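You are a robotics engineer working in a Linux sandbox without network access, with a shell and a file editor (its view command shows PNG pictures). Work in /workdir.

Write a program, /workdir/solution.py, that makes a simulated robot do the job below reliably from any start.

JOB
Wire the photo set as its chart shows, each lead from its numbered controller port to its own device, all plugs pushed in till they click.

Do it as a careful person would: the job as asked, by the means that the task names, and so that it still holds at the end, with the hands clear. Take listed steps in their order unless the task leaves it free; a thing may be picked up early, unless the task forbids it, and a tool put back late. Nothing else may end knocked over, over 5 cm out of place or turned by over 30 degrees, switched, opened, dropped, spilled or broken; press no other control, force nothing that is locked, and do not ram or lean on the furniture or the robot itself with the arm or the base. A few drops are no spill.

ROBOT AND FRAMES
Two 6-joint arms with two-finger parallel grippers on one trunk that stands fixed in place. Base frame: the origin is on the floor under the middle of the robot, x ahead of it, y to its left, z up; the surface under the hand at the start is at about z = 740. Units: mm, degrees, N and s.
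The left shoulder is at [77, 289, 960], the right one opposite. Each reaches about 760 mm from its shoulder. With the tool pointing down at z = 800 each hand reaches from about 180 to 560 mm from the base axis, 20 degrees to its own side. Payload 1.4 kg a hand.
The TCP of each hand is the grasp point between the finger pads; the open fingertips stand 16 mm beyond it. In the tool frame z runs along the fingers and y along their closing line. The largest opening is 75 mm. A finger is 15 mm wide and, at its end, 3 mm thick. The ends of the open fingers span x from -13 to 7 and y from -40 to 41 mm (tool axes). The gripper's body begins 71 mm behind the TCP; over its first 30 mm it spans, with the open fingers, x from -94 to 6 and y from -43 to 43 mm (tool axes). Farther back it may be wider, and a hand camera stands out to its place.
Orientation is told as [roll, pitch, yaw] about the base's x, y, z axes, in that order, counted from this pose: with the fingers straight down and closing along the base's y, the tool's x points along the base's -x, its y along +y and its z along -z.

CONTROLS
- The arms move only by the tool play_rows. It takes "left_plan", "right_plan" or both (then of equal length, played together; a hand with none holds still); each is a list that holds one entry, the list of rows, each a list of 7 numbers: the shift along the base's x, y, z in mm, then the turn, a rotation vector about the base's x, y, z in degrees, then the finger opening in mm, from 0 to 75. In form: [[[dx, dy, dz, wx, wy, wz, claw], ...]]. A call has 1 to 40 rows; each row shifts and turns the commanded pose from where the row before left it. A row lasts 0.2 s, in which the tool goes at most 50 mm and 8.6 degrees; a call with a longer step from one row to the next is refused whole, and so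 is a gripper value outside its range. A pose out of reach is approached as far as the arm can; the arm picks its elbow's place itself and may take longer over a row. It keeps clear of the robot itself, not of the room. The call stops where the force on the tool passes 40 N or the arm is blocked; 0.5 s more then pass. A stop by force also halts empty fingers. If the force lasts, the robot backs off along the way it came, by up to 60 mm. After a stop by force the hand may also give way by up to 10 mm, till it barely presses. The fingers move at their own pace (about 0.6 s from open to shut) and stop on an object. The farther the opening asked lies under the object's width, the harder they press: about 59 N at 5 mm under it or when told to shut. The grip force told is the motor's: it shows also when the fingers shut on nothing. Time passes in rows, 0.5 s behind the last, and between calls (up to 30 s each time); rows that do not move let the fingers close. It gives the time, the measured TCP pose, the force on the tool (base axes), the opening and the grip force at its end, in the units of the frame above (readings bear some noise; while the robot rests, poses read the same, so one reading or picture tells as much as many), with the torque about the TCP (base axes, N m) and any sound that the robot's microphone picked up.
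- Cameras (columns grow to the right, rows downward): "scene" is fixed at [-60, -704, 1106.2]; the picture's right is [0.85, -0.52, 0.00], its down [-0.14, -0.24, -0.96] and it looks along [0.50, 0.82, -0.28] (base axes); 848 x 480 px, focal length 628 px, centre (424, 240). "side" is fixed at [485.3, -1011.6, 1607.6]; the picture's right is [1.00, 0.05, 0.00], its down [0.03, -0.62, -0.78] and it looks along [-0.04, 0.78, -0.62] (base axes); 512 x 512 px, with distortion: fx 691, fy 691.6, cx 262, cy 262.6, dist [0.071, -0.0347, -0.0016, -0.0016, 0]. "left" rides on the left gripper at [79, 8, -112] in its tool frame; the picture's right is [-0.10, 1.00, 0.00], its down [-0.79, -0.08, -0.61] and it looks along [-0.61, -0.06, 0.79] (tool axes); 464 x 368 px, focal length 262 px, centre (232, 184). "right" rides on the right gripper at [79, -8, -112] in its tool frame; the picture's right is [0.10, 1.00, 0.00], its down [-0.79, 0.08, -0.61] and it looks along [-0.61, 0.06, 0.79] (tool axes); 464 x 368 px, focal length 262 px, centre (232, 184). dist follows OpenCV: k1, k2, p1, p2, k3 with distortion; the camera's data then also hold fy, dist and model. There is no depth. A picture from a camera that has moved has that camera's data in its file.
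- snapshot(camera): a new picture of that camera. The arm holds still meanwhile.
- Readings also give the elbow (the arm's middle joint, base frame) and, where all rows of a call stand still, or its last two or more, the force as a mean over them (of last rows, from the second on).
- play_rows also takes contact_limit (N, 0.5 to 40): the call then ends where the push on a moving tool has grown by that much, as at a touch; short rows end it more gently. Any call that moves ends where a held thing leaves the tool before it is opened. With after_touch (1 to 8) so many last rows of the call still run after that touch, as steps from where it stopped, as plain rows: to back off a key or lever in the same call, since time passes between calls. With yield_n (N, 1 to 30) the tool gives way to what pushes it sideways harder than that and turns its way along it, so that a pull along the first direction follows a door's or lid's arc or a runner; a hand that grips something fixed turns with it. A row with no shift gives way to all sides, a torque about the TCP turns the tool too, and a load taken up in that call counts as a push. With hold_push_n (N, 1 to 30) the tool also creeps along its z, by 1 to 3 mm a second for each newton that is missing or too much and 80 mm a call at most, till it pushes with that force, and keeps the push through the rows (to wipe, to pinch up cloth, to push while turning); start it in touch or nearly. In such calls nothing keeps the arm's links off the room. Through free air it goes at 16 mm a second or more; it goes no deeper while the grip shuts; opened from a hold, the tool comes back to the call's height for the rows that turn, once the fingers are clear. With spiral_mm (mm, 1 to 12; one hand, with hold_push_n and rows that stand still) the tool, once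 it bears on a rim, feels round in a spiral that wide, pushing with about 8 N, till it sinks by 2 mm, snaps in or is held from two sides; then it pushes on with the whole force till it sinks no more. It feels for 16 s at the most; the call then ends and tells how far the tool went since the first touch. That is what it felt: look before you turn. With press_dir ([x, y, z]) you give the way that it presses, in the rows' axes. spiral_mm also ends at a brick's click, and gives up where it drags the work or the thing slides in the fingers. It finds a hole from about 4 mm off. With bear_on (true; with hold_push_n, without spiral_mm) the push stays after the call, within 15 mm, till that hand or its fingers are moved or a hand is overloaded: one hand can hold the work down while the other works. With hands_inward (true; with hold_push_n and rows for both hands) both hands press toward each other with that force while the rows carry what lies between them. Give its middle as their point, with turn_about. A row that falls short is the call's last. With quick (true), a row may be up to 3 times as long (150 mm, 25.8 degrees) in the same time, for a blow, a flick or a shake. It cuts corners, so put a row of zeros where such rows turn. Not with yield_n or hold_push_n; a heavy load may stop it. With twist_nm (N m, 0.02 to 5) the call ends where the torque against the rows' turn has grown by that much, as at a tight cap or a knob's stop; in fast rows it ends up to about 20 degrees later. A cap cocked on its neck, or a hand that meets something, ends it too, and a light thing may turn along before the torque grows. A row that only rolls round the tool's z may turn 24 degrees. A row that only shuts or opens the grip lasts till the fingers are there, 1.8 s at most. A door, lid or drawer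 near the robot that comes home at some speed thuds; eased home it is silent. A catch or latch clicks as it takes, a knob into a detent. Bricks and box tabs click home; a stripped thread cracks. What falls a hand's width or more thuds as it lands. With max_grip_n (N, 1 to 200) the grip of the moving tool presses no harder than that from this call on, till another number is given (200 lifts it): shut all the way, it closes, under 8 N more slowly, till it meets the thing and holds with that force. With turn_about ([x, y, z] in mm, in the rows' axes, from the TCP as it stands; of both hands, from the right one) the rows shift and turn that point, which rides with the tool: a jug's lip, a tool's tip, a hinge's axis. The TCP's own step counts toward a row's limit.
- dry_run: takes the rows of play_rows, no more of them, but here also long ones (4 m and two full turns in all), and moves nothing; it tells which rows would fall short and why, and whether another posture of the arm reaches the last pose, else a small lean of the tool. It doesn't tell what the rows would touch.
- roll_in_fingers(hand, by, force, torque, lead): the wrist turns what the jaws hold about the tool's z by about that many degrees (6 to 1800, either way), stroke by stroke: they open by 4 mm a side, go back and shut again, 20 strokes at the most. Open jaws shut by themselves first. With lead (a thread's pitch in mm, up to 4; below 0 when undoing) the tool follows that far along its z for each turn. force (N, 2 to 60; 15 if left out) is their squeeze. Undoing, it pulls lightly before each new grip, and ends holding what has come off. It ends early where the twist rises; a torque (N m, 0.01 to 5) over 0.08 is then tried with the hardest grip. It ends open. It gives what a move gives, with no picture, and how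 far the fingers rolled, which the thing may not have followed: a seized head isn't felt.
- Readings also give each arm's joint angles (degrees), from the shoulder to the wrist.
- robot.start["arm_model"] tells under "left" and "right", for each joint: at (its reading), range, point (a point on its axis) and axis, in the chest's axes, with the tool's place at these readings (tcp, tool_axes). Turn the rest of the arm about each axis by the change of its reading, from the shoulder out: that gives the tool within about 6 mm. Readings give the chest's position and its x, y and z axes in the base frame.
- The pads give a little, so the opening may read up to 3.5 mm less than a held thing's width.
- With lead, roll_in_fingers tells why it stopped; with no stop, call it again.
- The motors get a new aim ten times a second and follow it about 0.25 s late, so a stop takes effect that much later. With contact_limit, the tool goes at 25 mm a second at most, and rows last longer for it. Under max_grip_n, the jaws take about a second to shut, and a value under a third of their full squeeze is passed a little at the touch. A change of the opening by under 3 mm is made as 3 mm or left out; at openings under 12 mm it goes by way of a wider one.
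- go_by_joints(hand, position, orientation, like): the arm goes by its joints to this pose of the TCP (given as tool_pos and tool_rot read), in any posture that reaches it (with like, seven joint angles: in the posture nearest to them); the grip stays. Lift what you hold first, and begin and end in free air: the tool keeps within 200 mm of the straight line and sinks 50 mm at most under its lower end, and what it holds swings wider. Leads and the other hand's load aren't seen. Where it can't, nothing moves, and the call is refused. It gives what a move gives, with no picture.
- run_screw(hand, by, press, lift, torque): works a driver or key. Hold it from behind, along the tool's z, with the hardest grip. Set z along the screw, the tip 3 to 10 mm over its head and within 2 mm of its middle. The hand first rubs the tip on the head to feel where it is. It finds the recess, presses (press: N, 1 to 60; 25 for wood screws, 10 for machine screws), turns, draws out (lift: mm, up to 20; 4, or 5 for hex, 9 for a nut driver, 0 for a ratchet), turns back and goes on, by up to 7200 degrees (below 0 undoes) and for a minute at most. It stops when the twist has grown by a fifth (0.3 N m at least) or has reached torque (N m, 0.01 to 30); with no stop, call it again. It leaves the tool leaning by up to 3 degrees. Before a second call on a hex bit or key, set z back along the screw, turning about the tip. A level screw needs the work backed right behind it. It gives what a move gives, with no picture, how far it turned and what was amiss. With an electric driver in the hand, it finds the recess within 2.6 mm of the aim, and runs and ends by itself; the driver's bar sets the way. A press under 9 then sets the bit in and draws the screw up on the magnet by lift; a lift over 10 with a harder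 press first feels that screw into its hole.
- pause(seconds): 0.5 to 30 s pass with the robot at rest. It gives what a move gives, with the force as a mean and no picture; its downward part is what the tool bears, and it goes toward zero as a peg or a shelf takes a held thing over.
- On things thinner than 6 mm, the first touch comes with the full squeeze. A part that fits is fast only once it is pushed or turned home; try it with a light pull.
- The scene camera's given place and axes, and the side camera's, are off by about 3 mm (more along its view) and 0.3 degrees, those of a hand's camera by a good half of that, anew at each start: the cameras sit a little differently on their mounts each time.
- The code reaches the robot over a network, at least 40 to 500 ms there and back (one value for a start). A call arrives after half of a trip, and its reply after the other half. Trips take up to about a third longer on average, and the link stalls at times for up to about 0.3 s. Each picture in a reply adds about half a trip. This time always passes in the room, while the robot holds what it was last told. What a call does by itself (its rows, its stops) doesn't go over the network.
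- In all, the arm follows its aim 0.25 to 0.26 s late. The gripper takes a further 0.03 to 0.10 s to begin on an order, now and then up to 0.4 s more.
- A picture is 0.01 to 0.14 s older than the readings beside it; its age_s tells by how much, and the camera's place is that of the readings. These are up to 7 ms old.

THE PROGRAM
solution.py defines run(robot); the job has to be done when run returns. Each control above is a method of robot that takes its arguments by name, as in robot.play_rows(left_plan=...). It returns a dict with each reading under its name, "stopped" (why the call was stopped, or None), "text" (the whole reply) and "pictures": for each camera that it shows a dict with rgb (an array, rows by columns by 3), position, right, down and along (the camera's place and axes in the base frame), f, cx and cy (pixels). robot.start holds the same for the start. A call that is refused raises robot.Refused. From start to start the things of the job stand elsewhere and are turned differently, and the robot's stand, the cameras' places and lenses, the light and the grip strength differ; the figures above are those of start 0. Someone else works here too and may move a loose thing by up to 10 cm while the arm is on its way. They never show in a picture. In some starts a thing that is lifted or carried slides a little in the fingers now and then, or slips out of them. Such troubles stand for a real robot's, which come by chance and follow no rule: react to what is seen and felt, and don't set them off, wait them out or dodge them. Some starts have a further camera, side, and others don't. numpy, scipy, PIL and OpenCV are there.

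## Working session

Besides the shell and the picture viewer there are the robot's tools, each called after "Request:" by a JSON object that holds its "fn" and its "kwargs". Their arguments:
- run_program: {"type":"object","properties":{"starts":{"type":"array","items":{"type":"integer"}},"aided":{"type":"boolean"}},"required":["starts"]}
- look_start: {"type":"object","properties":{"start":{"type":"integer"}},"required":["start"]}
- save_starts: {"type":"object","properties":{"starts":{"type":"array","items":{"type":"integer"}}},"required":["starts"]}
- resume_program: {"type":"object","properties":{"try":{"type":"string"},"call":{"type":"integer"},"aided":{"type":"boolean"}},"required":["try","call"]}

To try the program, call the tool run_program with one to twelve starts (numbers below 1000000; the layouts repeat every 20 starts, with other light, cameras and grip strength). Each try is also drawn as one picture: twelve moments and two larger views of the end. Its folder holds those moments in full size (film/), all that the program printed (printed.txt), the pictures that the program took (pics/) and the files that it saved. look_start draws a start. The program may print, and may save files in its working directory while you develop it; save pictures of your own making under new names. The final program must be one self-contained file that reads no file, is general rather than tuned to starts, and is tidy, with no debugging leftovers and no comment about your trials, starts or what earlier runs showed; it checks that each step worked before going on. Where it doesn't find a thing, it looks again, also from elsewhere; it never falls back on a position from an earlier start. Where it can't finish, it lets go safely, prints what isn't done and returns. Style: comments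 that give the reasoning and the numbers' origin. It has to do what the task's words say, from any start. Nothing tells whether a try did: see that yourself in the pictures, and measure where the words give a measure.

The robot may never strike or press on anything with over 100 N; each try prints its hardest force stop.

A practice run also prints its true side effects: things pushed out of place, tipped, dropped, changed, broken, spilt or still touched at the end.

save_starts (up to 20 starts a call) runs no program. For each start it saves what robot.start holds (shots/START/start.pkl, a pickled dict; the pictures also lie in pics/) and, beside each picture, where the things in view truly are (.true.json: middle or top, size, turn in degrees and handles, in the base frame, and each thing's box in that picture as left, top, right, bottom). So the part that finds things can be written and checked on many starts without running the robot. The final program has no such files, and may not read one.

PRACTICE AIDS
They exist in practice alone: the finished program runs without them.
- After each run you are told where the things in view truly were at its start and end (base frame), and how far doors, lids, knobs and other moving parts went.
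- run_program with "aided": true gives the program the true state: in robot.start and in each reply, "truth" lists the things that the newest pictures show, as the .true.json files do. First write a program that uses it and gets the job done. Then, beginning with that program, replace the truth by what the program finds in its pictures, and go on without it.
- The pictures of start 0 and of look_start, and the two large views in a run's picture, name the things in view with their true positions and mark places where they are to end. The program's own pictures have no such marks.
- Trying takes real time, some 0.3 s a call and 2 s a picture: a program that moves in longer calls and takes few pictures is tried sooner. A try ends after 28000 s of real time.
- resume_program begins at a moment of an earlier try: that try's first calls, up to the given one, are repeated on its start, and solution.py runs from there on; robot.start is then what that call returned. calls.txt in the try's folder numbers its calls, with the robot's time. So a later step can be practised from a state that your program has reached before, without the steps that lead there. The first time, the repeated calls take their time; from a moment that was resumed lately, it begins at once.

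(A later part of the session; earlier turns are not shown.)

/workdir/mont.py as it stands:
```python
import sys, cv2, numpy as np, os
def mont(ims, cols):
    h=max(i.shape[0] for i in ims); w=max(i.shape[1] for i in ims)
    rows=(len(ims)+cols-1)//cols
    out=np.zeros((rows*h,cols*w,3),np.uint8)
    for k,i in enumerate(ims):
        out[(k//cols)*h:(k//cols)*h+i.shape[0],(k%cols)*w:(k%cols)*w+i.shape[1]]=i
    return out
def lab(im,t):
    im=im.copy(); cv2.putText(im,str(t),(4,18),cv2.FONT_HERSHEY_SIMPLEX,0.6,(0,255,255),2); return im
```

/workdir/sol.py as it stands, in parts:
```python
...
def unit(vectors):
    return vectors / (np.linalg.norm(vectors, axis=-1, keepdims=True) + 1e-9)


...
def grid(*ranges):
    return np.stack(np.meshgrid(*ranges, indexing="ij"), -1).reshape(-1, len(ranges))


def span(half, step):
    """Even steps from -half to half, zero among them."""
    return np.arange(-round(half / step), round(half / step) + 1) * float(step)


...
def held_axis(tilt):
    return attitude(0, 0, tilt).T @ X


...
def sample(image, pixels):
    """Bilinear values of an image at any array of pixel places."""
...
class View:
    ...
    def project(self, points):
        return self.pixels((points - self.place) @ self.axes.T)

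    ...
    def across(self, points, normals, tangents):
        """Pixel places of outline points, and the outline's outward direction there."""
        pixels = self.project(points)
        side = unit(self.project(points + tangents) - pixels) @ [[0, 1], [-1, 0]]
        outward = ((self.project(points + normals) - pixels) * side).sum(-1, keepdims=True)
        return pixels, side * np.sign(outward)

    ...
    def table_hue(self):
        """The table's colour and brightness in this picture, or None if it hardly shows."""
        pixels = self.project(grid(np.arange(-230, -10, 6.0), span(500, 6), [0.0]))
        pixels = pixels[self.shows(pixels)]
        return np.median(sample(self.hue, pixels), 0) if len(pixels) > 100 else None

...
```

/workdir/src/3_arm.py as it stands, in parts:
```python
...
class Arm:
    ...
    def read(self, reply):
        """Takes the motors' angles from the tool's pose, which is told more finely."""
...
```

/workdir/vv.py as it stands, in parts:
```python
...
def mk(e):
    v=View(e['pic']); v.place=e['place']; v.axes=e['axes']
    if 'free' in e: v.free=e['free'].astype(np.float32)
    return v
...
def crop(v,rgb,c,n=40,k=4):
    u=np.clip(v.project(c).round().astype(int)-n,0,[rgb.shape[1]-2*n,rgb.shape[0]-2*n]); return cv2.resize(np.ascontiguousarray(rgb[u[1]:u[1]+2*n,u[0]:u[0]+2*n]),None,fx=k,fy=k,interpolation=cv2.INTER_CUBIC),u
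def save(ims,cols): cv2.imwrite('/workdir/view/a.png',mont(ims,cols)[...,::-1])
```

View /workdir/runs/013_start0/film.png

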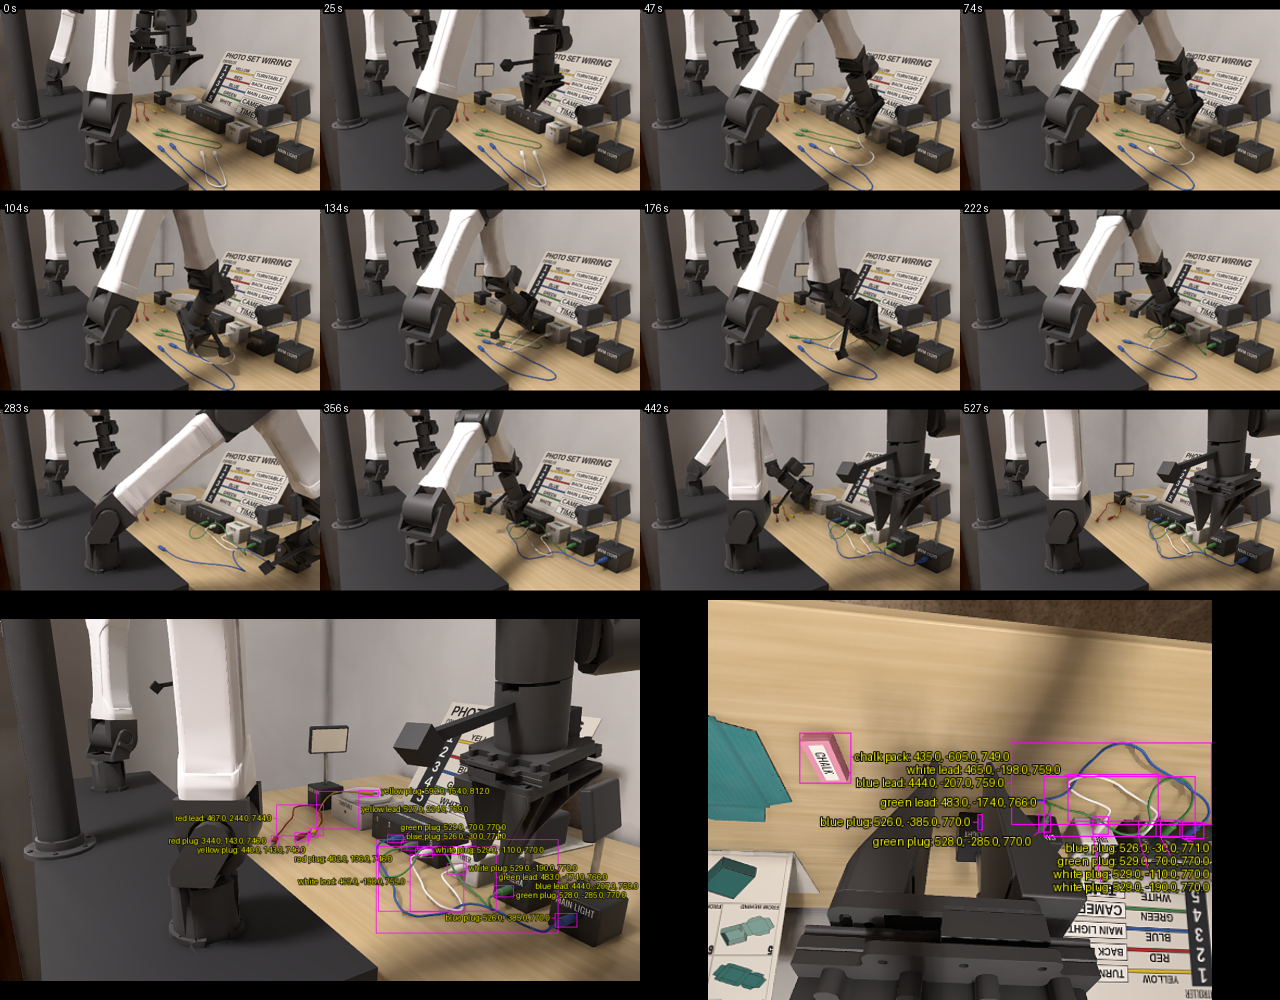

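```bash
cd /workdir && grep "cal " runs/013_start0/out.txt | tail -6; sed -n '/SURVEY right/,/SURVEY left/p' runs/013_start6/out.txt | grep -E "held|TOUCH|SWEEP|PUSH|RESULT|STOP|GRIP|close" | awk '/SWEEP/{printf "%s", " |"$3" "$5" "$6" "$7" "$8; next}{print ""; printf "%s", substr($0,1,140)}'
```

```text
406/231   cal [0.91, 0.46, 0.45, 0.1, 0.21, 0.72]
406/231   cal [0.9, 0.84, 0.88, 0.14, 0.73, 0.9]
406/231   cal [0.91, 0.85, 0.89, 0.15, 0.75, 0.88]
406/231   cal [0.18, 0.28, 0.46, 0.77, 0.31, 0.19]
406/231   cal [0.06, 0.18, 0.16, 0.11, 0.13, 0.05]
406/231   cal [0.9, 0.77, 0.86, 0.23, 0.45, 0.86]

31/20   close white [ -63.  -157.3    5.8] 124.5 0.86 [ -63.4 -156.7    6.   124.     0. ]
35/23 GRIP white 11.2 [ -62.7 -156.9    3.7  100.     0.2   34.8]
36/25   held white [-1.2 -1.8  2. ] 29.28 0.5 [-1.2 -1.4  1.  -1.1  0.  34.8]
40/27   held white [-1.4 -1.8  3.2] 26.28 0.8 [ 0.5 -1.7  0.4 -0.3 -5.  29.5]
45/30 TOUCH timer -5.0 [ 1.5 -2.5 11.2] |-4.0 [ 1.4 -4.1 -9.2] |-2.7 [ 1.8 -3.8 7.2] |-1.4 [ 1.1 -3.1 -9.8] |-0.1 [ 1.9 -3.2 8. |1.2 [ 1.1 -2.2 -10. |2.5 [ 1.7 -2.4 6.6] |3.8 [ 1.1 -1.2 -8.8] |5.1 [ 2.2 -0. 5.3]
61/41   held white [-4.9 -1.2  8. ] 26.28 0.83 [ 0.9 -0.7  0.9 -0.2 -8.  26.6]
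66/44 TOUCH timer -5.0 [ 6.3 -3.1 14.6] |-4.0 [ 8.3 -1.7 -2.6] |-2.7 [ 9.1 -0.8 1.4]
69/47   held white [-4.1 -1.2  7.9] 24.28 0.88 [-0.5 -0.9  1.2  0.3 -9.  26.2]
74/48 PUSH 6 [12.6 -3.3 -1.5] [-2.8  0.2 -0.3]  [5.1, 6.4, -3.6]
78/49 PUSH 12 [17.  -1.4 -3.4] [-0.3  0.1  0.2]  [4.2, 6.6, -5.6]
83/50 PUSH 17 [21.7 -1.7 -2.7] [-0.6  0.   0.8] snap [2.8, 5.3, -8.3]
87/53 RESULT white timer True
92/58   close white [ -41.9 -188.9    5.8] -16.33 0.81 [ -42.4 -188.4    6.   -16.     0. ]
96/61 GRIP white 10.9 [ -43.3 -189.2    3.8  -15.7   -0.3   34.8]
98/63   held white [-0.7 -1.2  3. ] 29.28 0.71 [ 1.3 -1.3  1.  -0.3 -1.  34.4]
100/66   held white [-0.5 -1.2  3.3] 26.78 0.94 [ 1.9 -0.6  0.7 -0.5 -5.  29.4]
105/69 TOUCH port 5 0.0 [ 1.9 -5.1 11.9] |-4.0 [ 5.2 -1.4 0.7]
106/71   held white [-0.4 -1.2  3.6] 26.78 0.93 [ 1.4 -0.8  0.1 -0.3 -8.  27.3]
111/72 PUSH 6 [ 7.8 -1.3  3.6] [-0.3 -0.5 -0.3]  [4.0, 7.9, -1.4]
116/73 PUSH 12 [12.5 -1.7  2.1] [-1.  -0.6  0.3]  [0.8, 8.2, -2.6]
121/74 PUSH 17 [14.9 -2.3  1.9] [-0.8 -0.5  0.9]  [-2.1, 9.8, -5.6]
125/75 PUSH 21 [16.9 -2.8  2. ] [-1.  -0.3  1.1]  [-4.7, 8.5, -6.3]
130/76 PUSH 24 [19.9 -3.2  2.8] [-1.1 -0.2  2. ] snap [-10.4, 8.0, -8.4]
134/79 RESULT white port 5 True
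142/85   close green [-72.8   3.4   5.8] 80.17 0.83 [-72.9   5.    6.   79.    0. ]
146/88 GRIP green 11.1 [-75.2   3.5   4.7  79.9   0.7  42.1]
148/90   held green [ 3.9 -0.6  0.9] 54.62 0.6 [ 0.5 -0.5  2.8  0.2  0.  41.9]
152/92   held green [ 4.5 -1.2  0.5] 55.62 0.67 [ 0.  -0.1  0.7  0.1 12.  55.2]
156/95 TOUCH camera -25.0 [-3.9 -3.7  4.2] |-4.0 [-3.9 -4.9 -9.9]  |-2.7 [-4.1 -3.6 10.5]  |-1.4 [ -4.4 -5.8 -12.4] |-0.1 [-3.9 -1.2 10.7]  |1.2 [-2. -2.5 -9.2]  |2.5 [-4. 1.3 10.9]  |3.8 [-2.1 -1.9 -9.2]  |5.1 [-3.9 2.5 10.3] 
173/106   held green [ 4.9 -1.2  0.3] 56.62 0.66 [-0.3 -0.2  1.4 -0.1 13.  55.6]
177/109 TOUCH camera -25.0 [-4.8 -4.7  4.3] |-4.0 [ -3.2 -3.2 -10.9] |-2.7 [-4.9 -3.1 10. ] |-1.4 [ -2.9 -4.4 -10.3] |-0.1 [-4.7 0.2 8.9]  |1.2 [ -2.9 -4.1 -10.5] |2.5 [-4.4 2.5 10.1]  |3.8 [ -4.9 -0.2 -11. |5.1 [-4.5 5.8 10.4] 
194/120   held green [ 6.2 -0.6 -1.6] 54.62 0.71 [ 0.4  1.3  0.7 -0.  15.  56.1]
199/123 TOUCH camera 0.0 [-6.6 -0.7  0.8] |-4.0 [ -4.9 -1.3 -10.5] |-2.7 [-6.6 -2.1 12.9]  |-1.4 [ -4.7 -0.4 -10.2] |-0.1 [-6.5 -0.8 12.3]  |1.2 [-5.6 -0.3 -9.2]  |2.5 [-6.2 1. 12.6]  |3.8 [-6.4 3.2 -9.6]  |5.1 [-6.4 4. 13.2] 
219/135 RESULT green camera False
231/144   close green [ -29.2 -255.8    5.8] -20.0 0.5 [ -33.4 -256.5    9.   -15.   -16. ]
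235/147 GRIP green 10.9 [ -30.7 -255.4    5.4  -12.8   -4.9   41.7]
236/149   held green [ 1.6 -1.2  1.3] 39.18 0.63 [ 0.3  0.4  2.5  0.3  0.  41.2]
240/152   held green [ 5.7 -1.2  0.3] 52.68 0.75 [-0.6 -0.   3.2 -2.1 -1.  39.1]
244/155 TOUCH camera -40.0 [-6.7 -4.5  0.3] |-4.0 [-4.5 -5.8 -7.2] 
246/157   held green [ 1.3 -0.6  1.3] 35.68 0.69 [-0.7 -0.4  1.8  7.8  9.  53.2]
251/158 PUSH 6 [-1.4 -3.2 -4.3] [-0.3 -0.7  0.2]  [-9.3, 5.7, 6.7]
255/159 PUSH 12 [7.5 0.2 0.1] [0.  0.7 1.2] snap [-9.1, 4.2, 5.4]
259/162 RESULT green camera True
268/167   close green [-111.5    9.4    5.8] 88.17 0.87 [-111.6   10.     6.    87.     0. ]
271/170 GRIP green 11.1 [-111.5    9.4    4.6   87.5    0.5   34.9]
273/172   held green [ 1.5 -0.6  0.8] 33.9 0.65 [ 1.6 -0.7  2.  -0.4  0.  34.9]
277/174   held green [ 2.9 -0.6 -0.4] 29.4 0.73 [ 1.3 -0.6  0.3 -0.7 -1.  33.5]
281/177 TOUCH port 4 0.0 [-2.6 -5.   8.5] |-4.0 [ -2.6 -5.8 -10.1] |-2.7 [-2.6 -4.7 5.9]  |-1.4 [ -2. -3.8 -10.1] |-0.1 [-0.9 -1.3 5.7]  |1.2 [ 3.8 -2.5 1.5]
290/183   held green [ 3.2 -0.6 -2.3] 27.4 0.86 [ 1.5 -0.7  0.6 -3.2 -4.  31.1]
295/184 PUSH 6 [5.7 0.1 2.1] [-0.  -0.5 -0.1]  [5.6, 8.0, -2.8]
300/185 PUSH 12 [ 8.6 -1.1  2.9] [-0.3 -0.6  0.2]  [1.5, 10.2, -2.3]
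304/186 PUSH 17 [10.7 -1.6  3.2] [-0.7 -0.5  0.5]  [-2.9, 9.2, -5.9]
309/187 PUSH 21 [14.4 -2.1  4.4] [-0.9 -0.3  1.3] snap [-3.1, 11.2, -6.8]
313/190 RESULT green port 4 True
321/195   close blue [-172.1 -177.2    5.8] 113.33 0.71 [-171.5 -177.     6.   111.     0. ]
326/198 STOPPED stopped in row 1 (right hand): the force on the tool passed its limit at 40 N (the readings are from after the stop); the co
326/198 GRIP blue 11.2 [-171.4 -177.7    6.8  112.9    0.5   35.3]
327/200   held blue [ 0.9 -0.6 -0.1] 32.79 0.82 [ 0.2  0.7  1.3  0.9  0.  35.3]
331/201 STOPPED stopped in row 13 (right hand): the arm was blocked; the commanded pose is now the measured one
334/204 RESULT blue main light False
343/209   close blue [-122.8 -189.     5.8] 88.67 0.86 [-123.5 -188.     6.    88.    -1. ]
347/212 GRIP blue 10.9 [-120.8 -189.6    5.3   88.1    0.3   34.7]
348/214   held blue [ 1.2 -0.6  1. ] 33.7 0.8 [ 1.6 -0.1  2.1 -0.  -1.  34.8]
353/216   held blue [1.  0.  2.1] 30.2 0.77 [ 2.9  1.3  1.4  0.  -1.  33.7]
358/219 TOUCH main light 40.0 [-0.1 -5.  10.2] |-4.0 [-0.2 -4.5 -9.9]  |-2.7 [ 0.4 -2.9 7.4] |-1.4 [ -0.3 -2.3 -12.1] |-0.1 [0.8 0.8 3.2]  |1.2 [2.5 2.7 0.3] 
366/225   held blue [1.5 0.  0. ] 29.2 0.8 [ 2.8  0.7  0.3 -0.3 -4.  31. ]
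371/226 PUSH 6 [ 4.1 -0.9  1.1] [-0.7 -0.2 -0.3]  [-9.3, 2.5, 4.5]
376/227 PUSH 12 [ 5.8 -0.7  1.9] [ 0.  -0.9  0.5]  [-16.2, 4.9, 4.1]
380/228 PUSH 17 [ 8.2 -0.6  2.5] [ 0.1 -1.4  0.8]  [-14.4, 3.6, 1.7]
385/229 PUSH 21 [11.5  0.3  2.1] [ 1.3 -1.9  1.5] snap [-16.5, 2.6, 0.9]
389/232 RESULT blue main light True
397/237   close blue [-204.1 -252.5    5.8] 88.33 0.85 [-205.5 -252.     6.    87.     0. ]
401/240 GRIP blue 11.1 [-202.  -254.9    6.3   88.2   -0.    34.7]
403/242   held blue [-2.6  0.   5.3] 32.18 0.8 [-0.3  0.3  3.4 -0.   0.  34.7]
407/244   held blue [0.5 0.  3. ] 23.18 0.83 [ 0.6 -0.3  1.4  0.1 -2.  32. ]
411/247 TOUCH port 3 0.0 [-0.1 -4.6 10.8] |-4.0 [-0.2 -4.4 -9.5]  |-2.7 [ 0.4 -4.5 4.3] |-1.4 [ 2.5 -1.7 1.3]
417/251   held blue [ 1.4  0.  -0.4] 22.18 0.85 [  1.4  -0.2   0.4  -0.  -11.   23.2]
422/252 PUSH 6 [ 4.1 -0.4  4.6] [-0.6 -0.2 -0.6]  [4.7, 7.8, 0.4]
426/253 PUSH 12 [ 6.6 -1.9  5.3] [-1.1 -0.5  0.4]  [4.5, 11.1, 0.6]
431/254 PUSH 17 [ 8.3 -2.7  5.9] [-1.6 -0.8  0.5]  [-4.0, 9.0, -3.4]
436/255 PUSH 21 [ 9.7 -3.1  6.2] [-1.7 -0.6  0.8]  [-1.2, 12.6, -1.3]
440/256 PUSH 24 [11.  -4.   6.4] [-2.1 -0.6  0.9]  [-3.6, 12.4, -3.0]
443/257 STOPPED stopped in row 11 (right hand): the force on the tool passed its limit at 40 N (the readings are from after the stop); the c
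447/260 RESULT blue port 3 False
```

```bash
cd /workdir && cat > held.py <<'E'
from vv import *
import glob
def load(pat):
    out=[]
    for f in sorted(glob.glob(pat)):
        for k,e in enumerate(pickle.load(open(f,'rb'))['log']):
            if 'held' in e and e['held'][2] is not None:
                t=e['held'][2]; out.append(dict(run=f.split('/')[1],k=k,pic=e['pic'],place=e['place'],axes=e['axes'],frame=e['frame'],col=e['held'][0],est=e['held'][1],mid=t[:3],tilt=t[5]-t[4],raw=t,cam=e['cam']))
    return out
if __name__=='__main__':
    H=load('runs/01[13]*/log.pkl'); print(len(H)); ims=[]
    for e in H[::len(H)//24][:24]:
        v=mk(e); p,R=e['frame']; c=p+R@(e['mid']*[1,0,1]); g=(255*(e['pic']['rgb']/255)**0.7).astype(np.uint8)
        im,u=crop(v,g,p,26,5)
        ims.append(lab(im,f"{e['run'][-2:]} {e['k']} {e['tilt']:.0f} {e['est'][1]:.0f}"))
    save(ims,6)
E
python held.py
```

```text
91
```

View /workdir/view/a.png

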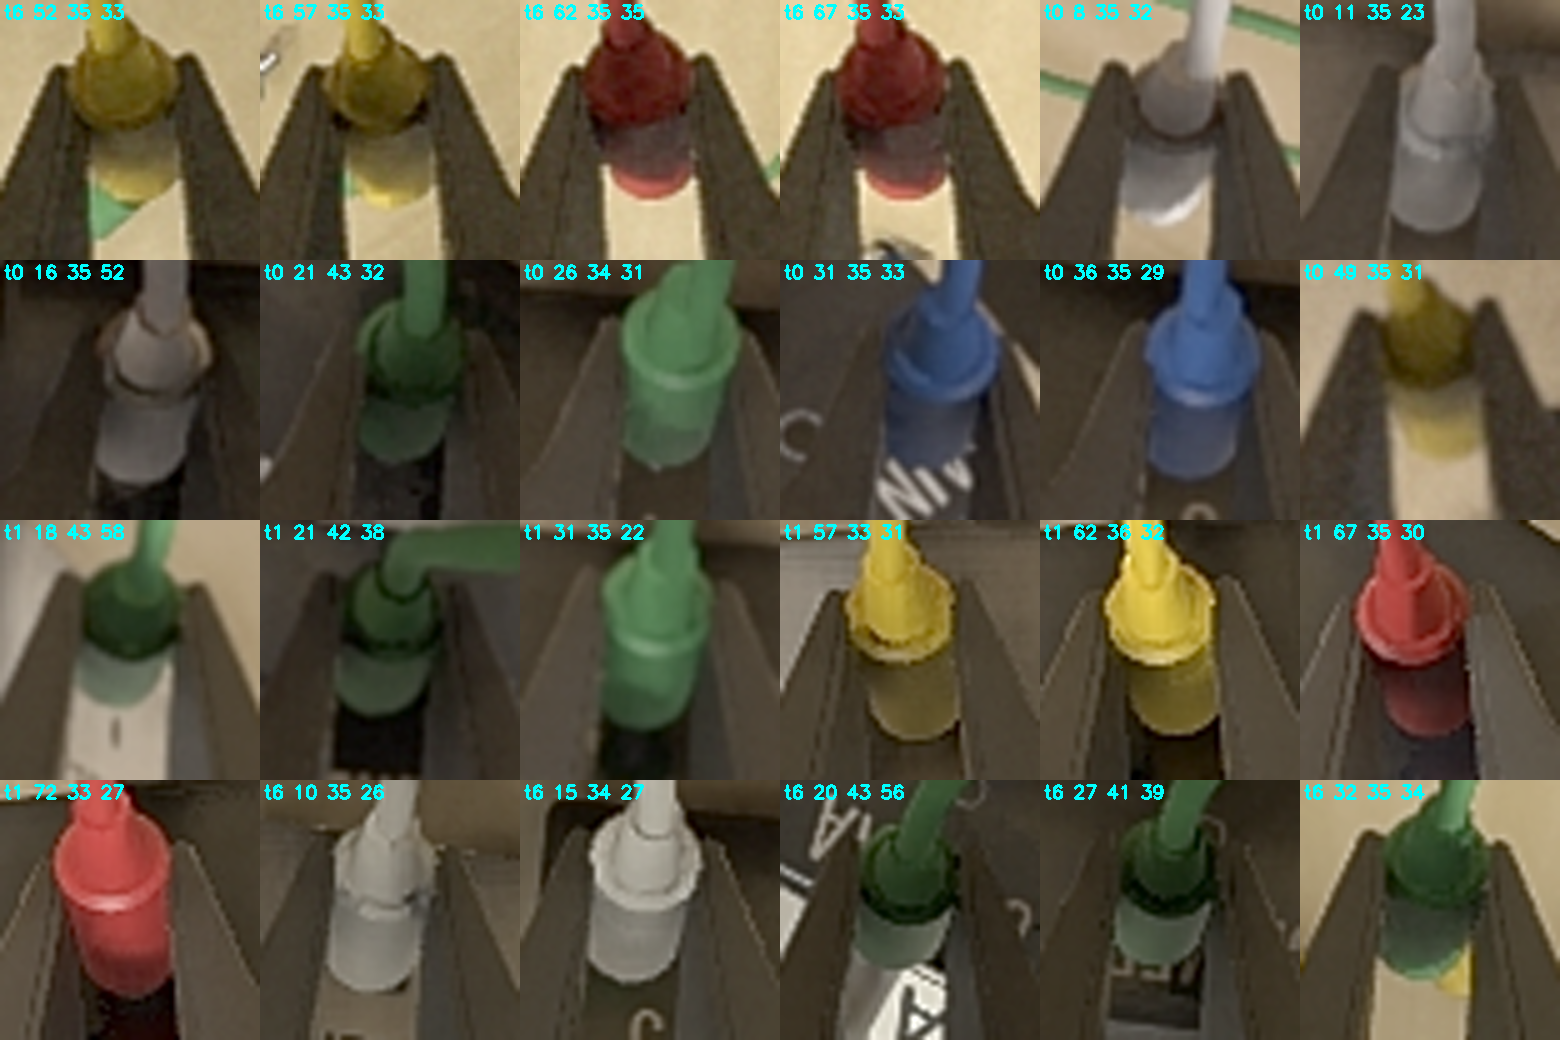

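```bash
cd /workdir && cat > t9.py <<'E'
from held import *
import sys
H=load('runs/01[13]*/log.pkl')
def likeness(v,e):
    tb=v.table_hue()
    return v.likeness(e['col'],tb if tb is not None else np.array([.2,-.3,5]))
def rims(v,frame,mid,tilt):
    p,R=frame; c=p+R@mid; a=R@held_axis(tilt); side=R@Y; up=np.cross(side,a); up*=np.sign(up@(v.place-c))
    rows=[]
    for g,(ax,rad,angs) in enumerate(((12.2,5.6,span(60,10)),(-12.2,5.65,np.r_[70:135:10,-130:-65:10]),(-12.6,5.3,span(60,10)))):
        for t in np.radians(angs):
            r=np.cos(t)*up+np.sin(t)*side; rows.append(np.r_[c+ax*a+rad*r,r,np.cross(a,r),g])
    rows=np.array(rows); return rows[:,:3],rows[:,3:6],rows[:,6:9],rows[:,9]
res=[]
for e in H:
    v=mk(e); like=likeness(v,e); p,R=e['frame']; ray=unit(p-v.place); perp=unit(np.cross(ray,R@Y))
    sh=grid(span(2,.4),span(7,.25)); S=sh@[R@Y,perp]; T=np.arange(10,62.,1); out=[]
    for t in T:
        P,N,Tn,g=rims(v,e['frame'],np.array([0,0,1.]),t); sd=v.across(P,N,Tn)[1]; px=v.project(P+S[:,None]); f=[]
        for w in (1.0,1.6):
            i,o=px-w*sd,px+w*sd; d=sample(v.hue,i)-sample(v.hue,o); li,lo=sample(like,i),sample(like,o)
            con=np.linalg.norm(d,axis=-1); con=con/(con+0.25)
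            f+=[[con[:,g==k].mean(1) for k in range(3)]+[(li-lo)[:,g==k].mean(1) for k in range(2)]+[li[:,g==1].mean(1)]]
        out.append(f)
    res.append((np.array(out,np.float32),e['tilt'],(R@e['mid']-R@[0,0,1.])@perp,e['run'],e['k'],e['col']))
pickle.dump((res,sh,T),open('t9.pkl','wb'))
E
python t9.py; cat > t10.py <<'E'
import pickle,numpy as np
np.set_printoptions(precision=1,suppress=True,linewidth=200)
res,sh,T=pickle.load(open('t9.pkl','rb'))
for wi in (0,1):
  for W in ([1,1,0,0,0,0],[1,1,1,0,0,0],[1,1,.5,.3,.3,0],[1,1,.5,.3,.3,.3],[1,1,0,.3,.3,.3],[1,1,1,.3,0,.5],[1,.7,.7,.2,.2,.5]):
    E=[];bad=[]
    for f,t,u,run,k,col in res:
        s=np.einsum('tks,k->ts',f[:,wi],W); i,j=np.unravel_index(s.argmax(),s.shape); E.append((T[i]-t,sh[j,1]-u,s.max()/sum(W)))
        if abs(T[i]-t)>5: bad.append((run[-2:],k,col[0],int(T[i]-t)))
    E=np.array(E); ok=abs(E[:,0])<=5; print(wi,W,'med',np.median(E,0),'sd',E[ok].std(0),'min',E[:,2].min().round(2),bad[:8],len(bad))
E
python t10.py
```

```text
0 [1, 1, 0, 0, 0, 0] med [-1.4 -0.1  0.7] sd [2.3 1.5 0.1] min 0.56 [('t6', 52, 'y', 21), ('t6', 53, 'y', 21), ('t6', 57, 'y', 22), ('t6', 58, 'y', -5), ('t6', 63, 'r', -24), ('t6', 64, 'r', 22), ('t6', 68, 'r', -6), ('t6', 69, 'r', -6)] 62
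0 [1, 1, 1, 0, 0, 0] med [13.9  1.1  0.7] sd [2.  1.2 0.1] min 0.55 [('t6', 52, 'y', 21), ('t6', 53, 'y', 21), ('t6', 57, 'y', 22), ('t6', 63, 'r', 22), ('t6', 64, 'r', 22), ('t6', 69, 'r', 5), ('t0', 8, 'w', 21), ('t0', 11, 'w', 18)] 58
0 [1, 1, 0.5, 0.3, 0.3, 0] med [12.8  0.4  0.6] sd [2.5 1.3 0.1] min 0.51 [('t6', 52, 'y', 21), ('t6', 53, 'y', 21), ('t6', 57, 'y', 22), ('t6', 58, 'y', 15), ('t6', 59, 'y', 17), ('t6', 63, 'r', 21), ('t6', 68, 'r', 18), ('t6', 69, 'r', 5)] 55
0 [1, 1, 0.5, 0.3, 0.3, 0.3] med [2.8 0.4 0.6] sd [2.5 1.3 0.1] min 0.49 [('t6', 52, 'y', 21), ('t6', 53, 'y', 21), ('t6', 57, 'y', 22), ('t6', 58, 'y', 16), ('t6', 63, 'r', 22), ('t6', 69, 'r', 5), ('t0', 8, 'w', 20), ('t0', 14, 'w', 21)] 48
0 [1, 1, 0, 0.3, 0.3, 0.3] med [1.2 0.  0.7] sd [2.7 1.1 0.1] min 0.51 [('t6', 52, 'y', 21), ('t6', 53, 'y', 21), ('t6', 57, 'y', 22), ('t6', 58, 'y', -9), ('t6', 59, 'y', -11), ('t6', 62, 'r', 5), ('t6', 63, 'r', 22), ('t6', 64, 'r', 7)] 62
0 [1, 1, 1, 0.3, 0, 0.5] med [2.2 1.1 0.7] sd [2.2 1.5 0.1] min 0.49 [('t6', 52, 'y', 21), ('t6', 53, 'y', 21), ('t6', 57, 'y', 22), ('t6', 63, 'r', 22), ('t0', 8, 'w', 21), ('t0', 14, 'w', 18), ('t0', 15, 'w', 22), ('t0', 16, 'w', -6)] 34
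0 [1, 0.7, 0.7, 0.2, 0.2, 0.5] med [2.3 1.1 0.7] sd [2.1 1.3 0.1] min 0.46 [('t6', 52, 'y', 21), ('t6', 53, 'y', 21), ('t6', 57, 'y', 22), ('t6', 63, 'r', 22), ('t6', 69, 'r', 5), ('t0', 8, 'w', 21), ('t0', 14, 'w', 18), ('t0', 15, 'w', 22)] 42
1 [1, 1, 0, 0, 0, 0] med [-2.1 -0.3  0.8] sd [2.5 1.8 0. ] min 0.66 [('t6', 52, 'y', 21), ('t6', 53, 'y', 21), ('t6', 57, 'y', 22), ('t6', 58, 'y', -5), ('t6', 63, 'r', 22), ('t6', 64, 'r', 15), ('t6', 68, 'r', -8), ('t6', 69, 'r', -6)] 62
1 [1, 1, 1, 0, 0, 0] med [16.3  1.2  0.7] sd [2.1 0.8 0. ] min 0.62 [('t6', 52, 'y', 21), ('t6', 53, 'y', 21), ('t6', 57, 'y', 22), ('t6', 63, 'r', 22), ('t6', 64, 'r', 22), ('t6', 69, 'r', 6), ('t0', 8, 'w', 25), ('t0', 9, 'w', 18)] 66
1 [1, 1, 0.5, 0.3, 0.3, 0] med [14.8  0.8  0.7] sd [2.3 1.2 0.1] min 0.61 [('t6', 52, 'y', 21), ('t6', 53, 'y', 21), ('t6', 57, 'y', 22), ('t6', 58, 'y', 20), ('t6', 59, 'y', 18), ('t6', 63, 'r', 22), ('t6', 64, 'r', 18), ('t6', 69, 'r', 19)] 59
1 [1, 1, 0.5, 0.3, 0.3, 0.3] med [13.8  0.8  0.7] sd [2.3 1.3 0. ] min 0.59 [('t6', 52, 'y', 21), ('t6', 53, 'y', 21), ('t6', 57, 'y', 22), ('t6', 58, 'y', 20), ('t6', 59, 'y', 17), ('t6', 63, 'r', 21), ('t6', 64, 'r', 10), ('t6', 69, 'r', 17)] 56
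1 [1, 1, 0, 0.3, 0.3, 0.3] med [-0.1 -0.   0.7] sd [2.6 1.  0.1] min 0.58 [('t6', 52, 'y', 21), ('t6', 53, 'y', 21), ('t6', 57, 'y', 22), ('t6', 58, 'y', -9), ('t6', 59, 'y', -11), ('t6', 62, 'r', 5), ('t6', 63, 'r', 20), ('t6', 64, 'r', 11)] 62
1 [1, 1, 1, 0.3, 0, 0.5] med [3.  1.2 0.7] sd [1.6 1.3 0. ] min 0.59 [('t6', 52, 'y', 21), ('t6', 53, 'y', 21), ('t6', 57, 'y', 22), ('t6', 63, 'r', 22), ('t6', 69, 'r', 18), ('t0', 8, 'w', 21), ('t0', 9, 'w', 18), ('t0', 14, 'w', 19)] 45
1 [1, 0.7, 0.7, 0.2, 0.2, 0.5] med [13.9  0.9  0.7] sd [1.8 1.4 0. ] min 0.57 [('t6', 52, 'y', 21), ('t6', 53, 'y', 21), ('t6', 57, 'y', 22), ('t6', 59, 'y', 18), ('t6', 63, 'r', 22), ('t6', 69, 'r', 19), ('t0', 8, 'w', 21), ('t0', 9, 'w', 18)] 55
```

```bash
cd /workdir && cat > t10.py <<'E'
import pickle,numpy as np
np.set_printoptions(precision=1,suppress=True,linewidth=200)
res,sh,T=pickle.load(open('t9.pkl','rb'))
for wi in (0,1):
  for W in ([1,1,1,0,0,0],[1,1,.5,.3,.3,.3],[1,1,1,.3,0,.5],[1,1,1,0,0,.5],[1,.5,1,0,.3,.5],[1,.5,1,.5,.5,1],[1,.5,1,0,0,1]):
    E=[];bad=[]
    for f,t,u,run,k,col in res:
        s=np.einsum('tks,k->ts',f[:,wi],W)-(T>49)[:,None]; i,j=np.unravel_index(s.argmax(),s.shape); E.append((T[i]-t,sh[j,1]-u,s.max()/sum(W)))
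        if abs(T[i]-t-1)>5: bad.append(f'{run[-1:]}.{k}{col[0]}{int(T[i]-t):+}')
    E=np.array(E); ok=abs(E[:,0]-1)<=5; print(wi,W,'med',np.median(E,0),'sd',E[ok].std(0),'min',E[:,2].min().round(2),len(bad),*bad[:12])
E
python t10.py
```

```text
0 [1, 1, 1, 0, 0, 0] med [0.9 1.1 0.7] sd [1.8 1.8 0.1] min 0.52 17 6.63r-15 0.9w-4 0.15w-6 0.16w-7 0.20g-7 0.25g-4 0.26g+9 0.32b-19 0.35b+11 0.51y-14 1.30g-5 1.56y-6
0 [1, 1, 0.5, 0.3, 0.3, 0.3] med [0.1 0.8 0.6] sd [2.1 1.6 0.1] min 0.43 24 0.8w-5 0.15w-6 0.16w-5 0.20g-12 0.21g-7 0.25g-8 0.26g+10 0.27g+7 1.19g-5 1.30g-5 1.31g-8 1.61y-5
0 [1, 1, 1, 0.3, 0, 0.5] med [0.6 1.2 0.7] sd [1.9 1.4 0.1] min 0.46 14 6.63r-14 0.8w-5 0.9w-4 0.15w+14 0.16w-6 0.20g-7 0.51y-13 1.30g-5 1.56y-6 6.9w-4 6.28g-27 6.37b+10
0 [1, 1, 1, 0, 0, 0.5] med [0.9 1.2 0.7] sd [1.7 1.3 0.1] min 0.46 18 6.63r-14 0.9w-4 0.15w+14 0.16w-7 0.20g-7 0.25g-4 0.26g-4 0.31b-11 0.51y-13 1.21g-19 1.30g-5 1.56y-6
0 [1, 0.5, 1, 0, 0.3, 0.5] med [0.7 1.2 0.7] sd [1.8 1.5 0.1] min 0.44 24 6.63r-22 6.64r-24 0.8w-12 0.14w+13 0.15w+14 0.16w-7 0.20g-8 0.25g-4 0.26g+9 0.27g+8 0.31b-11 0.51y-12
0 [1, 0.5, 1, 0.5, 0.5, 1] med [1.1 1.1 0.7] sd [2.  1.5 0.1] min 0.4 19 0.8w-13 0.14w-19 0.15w+14 0.16w-5 0.20g-13 0.21g-7 0.25g+11 0.26g+10 0.27g+6 1.30g-5 1.31g+8 1.66r-15
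0 [1, 0.5, 1, 0, 0, 1] med [0.8 1.3 0.7] sd [1.4 1.2 0.1] min 0.45 23 6.63r-14 6.64r-24 0.8w-13 0.14w-10 0.15w+14 0.16w+13 0.20g-8 0.25g-4 0.31b-11 0.51y-12 1.21g-20 1.56y-6
1 [1, 1, 1, 0, 0, 0] med [1.  1.1 0.7] sd [1.8 1.7 0. ] min 0.59 23 6.63r-15 6.69r+6 0.9w-5 0.15w-6 0.16w-7 0.20g-9 0.25g-4 0.26g+9 0.35b+10 0.51y-14 1.21g-27 1.30g-6
1 [1, 1, 0.5, 0.3, 0.3, 0.3] med [0.4 0.7 0.7] sd [2.1 1.7 0.1] min 0.5 30 6.58y+13 6.63r-20 6.64r+10 0.8w-6 0.9w-4 0.15w+14 0.16w-6 0.20g-4 0.21g-7 0.25g-8 0.26g+11 0.27g+7
1 [1, 1, 1, 0.3, 0, 0.5] med [1.1 0.9 0.7] sd [1.6 1.5 0.1] min 0.54 15 0.8w-6 0.9w-4 0.15w+14 0.16w-6 0.21g-6 0.26g+10 1.30g-5 6.8w-4 6.9w-4 6.10w-4 6.11w-5 6.29g-8
1 [1, 1, 1, 0, 0, 0.5] med [1.  1.2 0.7] sd [1.6 1.5 0.1] min 0.53 25 6.63r-23 6.64r-23 6.69r+6 0.9w-4 0.14w+13 0.15w+14 0.16w-7 0.20g-8 0.21g-7 0.25g-4 0.26g+9 0.51y-14
1 [1, 0.5, 1, 0, 0.3, 0.5] med [1.  1.4 0.7] sd [1.9 1.8 0.1] min 0.51 28 6.63r-22 6.64r-23 0.9w-5 0.14w+13 0.15w+14 0.16w+13 0.20g-8 0.21g-7 0.25g+11 0.26g+9 0.27g+8 0.31b-12
1 [1, 0.5, 1, 0.5, 0.5, 1] med [0.9 1.1 0.7] sd [2.  1.7 0.1] min 0.49 25 6.58y+13 6.59y+14 6.63r-20 6.64r+10 0.8w-18 0.9w-4 0.14w-18 0.15w+14 0.16w-6 0.21g-6 0.25g+12 0.26g+11
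1 [1, 0.5, 1, 0, 0, 1] med [1.  1.4 0.8] sd [1.7 1.4 0.1] min 0.52 26 6.63r-22 6.64r-24 0.8w-12 0.9w-5 0.14w+13 0.15w+14 0.16w+13 0.20g-8 0.26g+9 0.31b-12 0.51y-14 1.21g-21
```

```bash
cd /workdir && python - <<'E'
s=open('t9.py').read()
s=s.replace("d=sample(v.hue,i)-sample(v.hue,o);","d=sample(L,i)-sample(L,o);").replace("    sh=grid(","    L=np.log(cv2.GaussianBlur(np.asarray(e['pic']['rgb'],np.float32),(0,0),0.6)+12); L=L+1.0*(L-L.mean(2,keepdims=True))\n    sh=grid(")
s=s.replace("con=np.linalg.norm(d,axis=-1); con=con/(con+0.25)","""con=np.zeros(d.shape[:2]); d=d/(np.linalg.norm(d,axis=-1,keepdims=True)+0.2)
            for k in range(3): con[:,g==k]=np.linalg.norm(d[:,g==k].mean(1),axis=-1)[:,None]""")
open('t9.py','w').write(s)
E
python t9.py; python t10.py; cat > t11.py <<'E'
from held import *
exec(open('t9.py').read().split('res=[]')[0])
res,sh,T=pickle.load(open('t9.pkl','rb')); W=[1,1,1,.3,0,.5]; ims=[]
for e,(f,t,u,run,k,col) in zip(H,res):
    s=np.einsum('tks,k->ts',f[:,0],W)-(T>49)[:,None]; i,j=np.unravel_index(s.argmax(),s.shape)
    if abs(T[i]-t-1)>4.5:
        v=mk(e); p,R=e['frame']; perp=unit(np.cross(unit(p-v.place),R@Y)); P=rims(v,e['frame'],np.array([0,0,1.]),T[i])[0]+sh[j]@[R@Y,perp]
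        im,o=crop(v,(255*(e['pic']['rgb']/255)**0.7).astype(np.uint8),p,26,5)
        for q in v.project(P): cv2.circle(im,tuple((((q-o)+.5)*5).astype(int)),1,(255,0,255),-1)
        ims.append(lab(im,f'{run[-1]}.{k} {t:.0f} {T[i]:.0f}'))
save(ims[:18],6)
E
python t11.py
```

```text
0 [1, 1, 1, 0, 0, 0] med [0.6 0.8 0.7] sd [2.  1.4 0.1] min 0.54 20 0.8w+13 0.9w-5 0.14w-13 0.15w-9 0.16w-6 0.24g+10 0.25g-4 0.35b+11 0.51y-13 1.30g-5 1.72r-4 6.10w-4
0 [1, 1, 0.5, 0.3, 0.3, 0.3] med [-0.3  0.6  0.7] sd [2.  1.3 0.1] min 0.46 26 6.53y-25 6.69r-4 0.8w-11 0.9w-4 0.14w-21 0.15w+14 0.16w-5 0.21g-7 0.24g-5 0.25g-4 0.26g-4 0.27g-5
0 [1, 1, 1, 0.3, 0, 0.5] med [0.5 0.9 0.7] sd [2.  1.4 0.1] min 0.48 16 0.8w-8 0.9w-5 0.14w-20 0.15w-9 0.16w-5 0.51y-13 1.30g-5 1.72r-5 6.9w-4 6.10w-4 6.11w-4 6.21g+6
0 [1, 1, 1, 0, 0, 0.5] med [0.8 0.9 0.7] sd [2.  1.4 0.1] min 0.48 16 0.8w+13 0.9w-5 0.14w-13 0.15w-9 0.16w-6 0.25g-4 0.51y-13 1.30g-5 1.72r-4 6.11w-4 6.14w+12 6.21g+6
0 [1, 0.5, 1, 0, 0.3, 0.5] med [1.  1.  0.7] sd [2.  1.5 0.1] min 0.47 15 0.8w+13 0.9w-5 0.14w-17 0.15w+14 0.16w-6 0.51y-14 1.30g-5 1.72r-4 6.10w-4 6.11w-4 6.21g+6 6.28g-30
0 [1, 0.5, 1, 0.5, 0.5, 1] med [0.8 0.9 0.7] sd [2.  1.3 0.1] min 0.43 18 0.8w-18 0.9w-5 0.14w-20 0.15w+14 0.16w-5 0.26g+10 0.27g+7 1.19g-7 1.30g-5 1.72r-5 6.9w-4 6.10w-4
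0 [1, 0.5, 1, 0, 0, 1] med [0.9 1.  0.7] sd [1.8 1.3 0.1] min 0.47 17 0.8w-19 0.9w-5 0.14w-18 0.15w+14 0.16w-6 0.25g-4 0.51y-14 1.30g-5 1.72r-4 6.8w-4 6.9w-4 6.10w-4
1 [1, 1, 1, 0, 0, 0] med [0.9 0.9 0.8] sd [1.9 1.3 0. ] min 0.6 24 0.8w+13 0.9w-6 0.14w-21 0.15w-9 0.16w-7 0.24g+9 0.25g-4 0.26g-4 0.27g+13 0.35b+11 0.51y-14 1.21g-27
1 [1, 1, 0.5, 0.3, 0.3, 0.3] med [-0.   0.7  0.7] sd [2.2 1.6 0.1] min 0.53 25 6.69r-6 0.8w+13 0.9w-4 0.14w-21 0.15w-9 0.16w-6 0.20g-4 0.21g-7 0.24g-6 0.27g-6 1.19g+6 1.30g-5
1 [1, 1, 1, 0.3, 0, 0.5] med [0.6 0.9 0.8] sd [1.8 1.4 0.1] min 0.55 17 0.8w-10 0.9w-5 0.14w-20 0.15w-9 0.16w-6 0.21g-7 0.51y-14 1.30g-5 1.72r-5 6.8w-4 6.9w-4 6.10w-4
1 [1, 1, 1, 0, 0, 0.5] med [0.6 1.  0.8] sd [1.7 1.1 0.1] min 0.56 24 0.8w+13 0.9w-5 0.14w-21 0.15w-9 0.16w-6 0.21g-7 0.25g-4 0.26g-4 0.27g+13 0.51y-14 1.21g-27 1.30g-6
1 [1, 0.5, 1, 0, 0.3, 0.5] med [0.4 1.  0.8] sd [2.1 1.2 0.1] min 0.55 24 0.8w+13 0.9w-5 0.14w-21 0.15w-9 0.16w-6 0.26g+10 0.51y-14 1.21g-20 1.30g-5 1.66r-16 1.72r-4 6.8w-4
1 [1, 0.5, 1, 0.5, 0.5, 1] med [0.6 0.9 0.7] sd [2.  1.3 0.1] min 0.48 21 6.69r-6 0.8w-18 0.9w-4 0.14w-20 0.15w+14 0.16w-6 0.21g-7 0.26g+11 0.27g+7 0.38b-17 1.30g-4 1.72r-6
1 [1, 0.5, 1, 0, 0, 1] med [0.8 1.2 0.8] sd [1.6 1.1 0.1] min 0.53 20 6.64r-24 0.8w+13 0.9w-4 0.14w-21 0.15w+14 0.16w-6 0.25g-4 0.26g-4 0.51y-14 1.21g-20 1.30g-5 1.66r-16
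```

View /workdir/view/a.png

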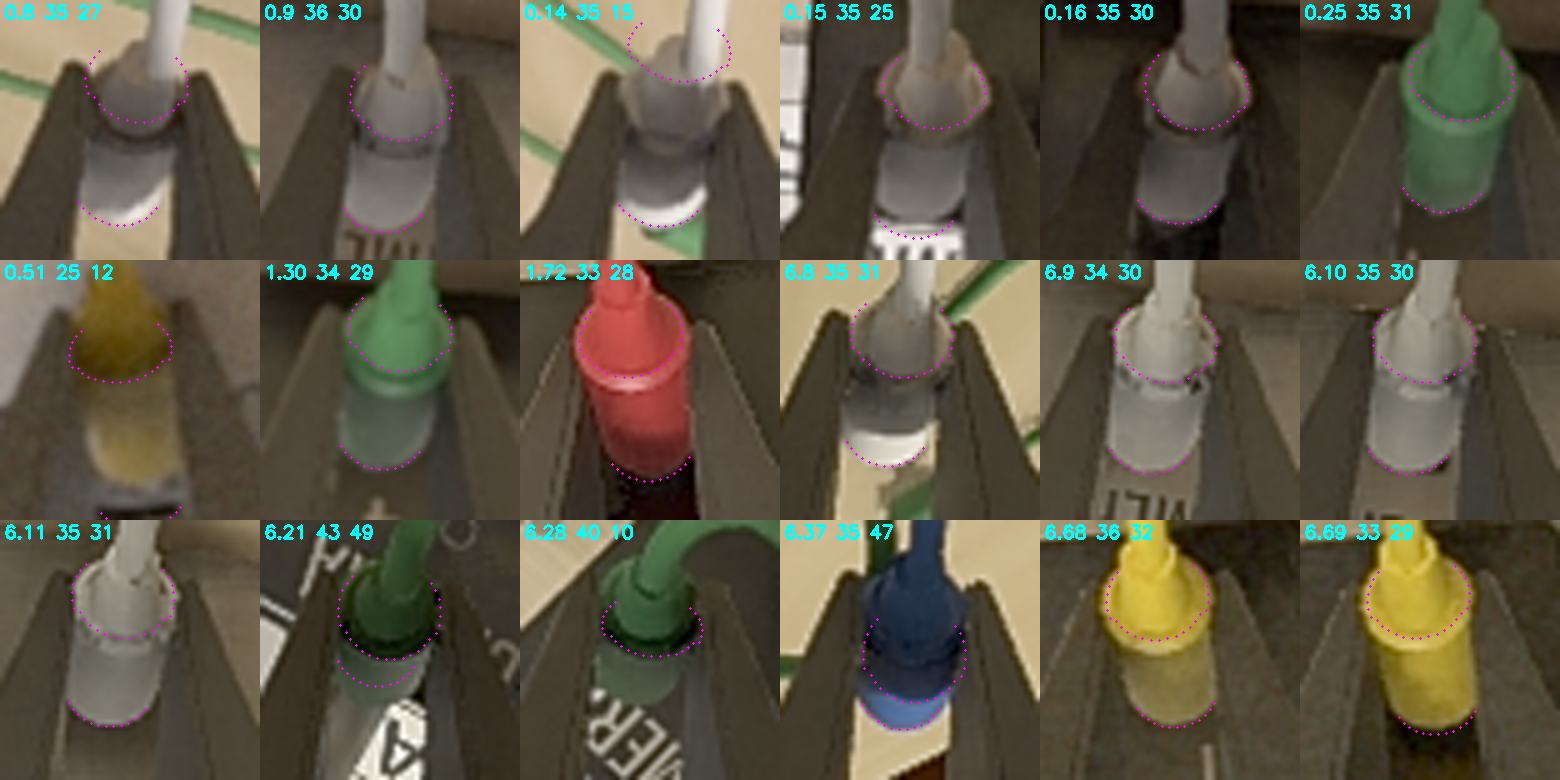

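```bash
cd /workdir && python - <<'E'
s=open('t9.py').read()
s=s.replace("(-12.6,5.3,span(60,10))","(-12.2,5.5,span(60,10)),(-13,3.8,span(80,20))").replace("for k in range(3): con","for k in range(4): con").replace("[con[:,g==k].mean(1) for k in range(3)]","[con[:,g==k].mean(1) for k in range(4)]").replace("+[li[:,g==1].mean(1)]]","+[li[:,g==1].mean(1),li[:,g==0].mean(1),lo[:,g==0].mean(1)]]")
open('t9.py','w').write(s)
E
python t9.py; cat > t10.py <<'E'
import pickle,numpy as np,itertools
np.set_printoptions(precision=1,suppress=True,linewidth=200)
res,sh,T=pickle.load(open('t9.pkl','rb'))
F=np.array([r[0][T<=49] for r in res]); T=T[T<=49]; t0=np.array([r[1] for r in res]); U=np.array([r[2] for r in res])
def ev(wi,W,off=0,pen=0.008):
    s=np.einsum('ntks,k->nts',F[:,:,wi],np.float32(W))/3-pen*abs(T[None]-t0[:,None]-off)[...,None]-0.01*np.abs(sh[:,1])
    s=s.reshape(len(F),-1); i,j=np.unravel_index(s.argmax(1),(len(T),len(sh))); return T[i]-t0,sh[j,1]-U,s.max(1)
def cost(wi,W): return np.mean([np.minimum(abs(ev(wi,W,o,0.004)[0]-0.5),10).mean() for o in(-10,10)])
for wi in (0,1):
    W=np.array([1,1,1,.5,.3,0,.5,0,0]); c=cost(wi,W)
    for it in range(2):
        for k in range(1,9):
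            for d in (-.4,.4):
                V=W.copy(); V[k]+=d; n=cost(wi,V)
                if n<c-0.02: W,c=V,n
    print(wi,W,c)
    for o,pen in((0,0),(0,.008),(10,.008),(-10,.008)):
        a,b,s=ev(wi,W,o,pen); print('  ',o,pen,np.percentile(a,[0,5,25,50,75,95,100]),np.percentile(b,[0,5,50,95,100]),s.min().round(2))
E
python t10.py
```

```text
0 [1.  0.6 1.4 0.9 0.7 0.  0.5 0.  0. ] 2.03148886773846
   0 0 [-11.   -4.5  -1.    0.5   2.1   3.8  10.8] [-3.2 -1.3  1.   2.9  4.4] 0.75
   0 0.008 [-11.   -3.7  -0.5   0.4   1.3   3.1   4.7] [-3.2 -1.2  1.   2.8  3.9] 0.67
   10 0.008 [-6.1 -2.  -0.   1.8  3.1  9.7 10.2] [-3.2 -1.9  0.9  3.1  4.4] 0.62
   -10 0.008 [-11.1  -6.7  -2.1  -0.5   1.1   2.4   3.9] [-3.2 -1.4  1.   2.8  3.9] 0.75
1 [1.  0.6 1.4 0.1 0.3 0.  0.9 0.  0. ] 2.2090092089546873
   0 0 [-23.1  -6.4  -1.1   0.7   2.    3.1   4.7] [-3.5 -1.2  0.9  2.8  5.2] 0.73
   0 0.008 [-10.   -4.8  -0.3   0.2   0.8   2.1   3.7] [-3.5 -1.1  0.9  2.7  3.8] 0.65
   10 0.008 [-6.1 -2.   1.1  2.4  3.5  9.8 14.2] [-5.  -2.   1.   3.7  4.8] 0.61
   -10 0.008 [-17.3  -9.9  -5.   -1.5   0.4   2.1   3.7] [-4.  -1.4  0.9  3.   4.1] 0.73
```

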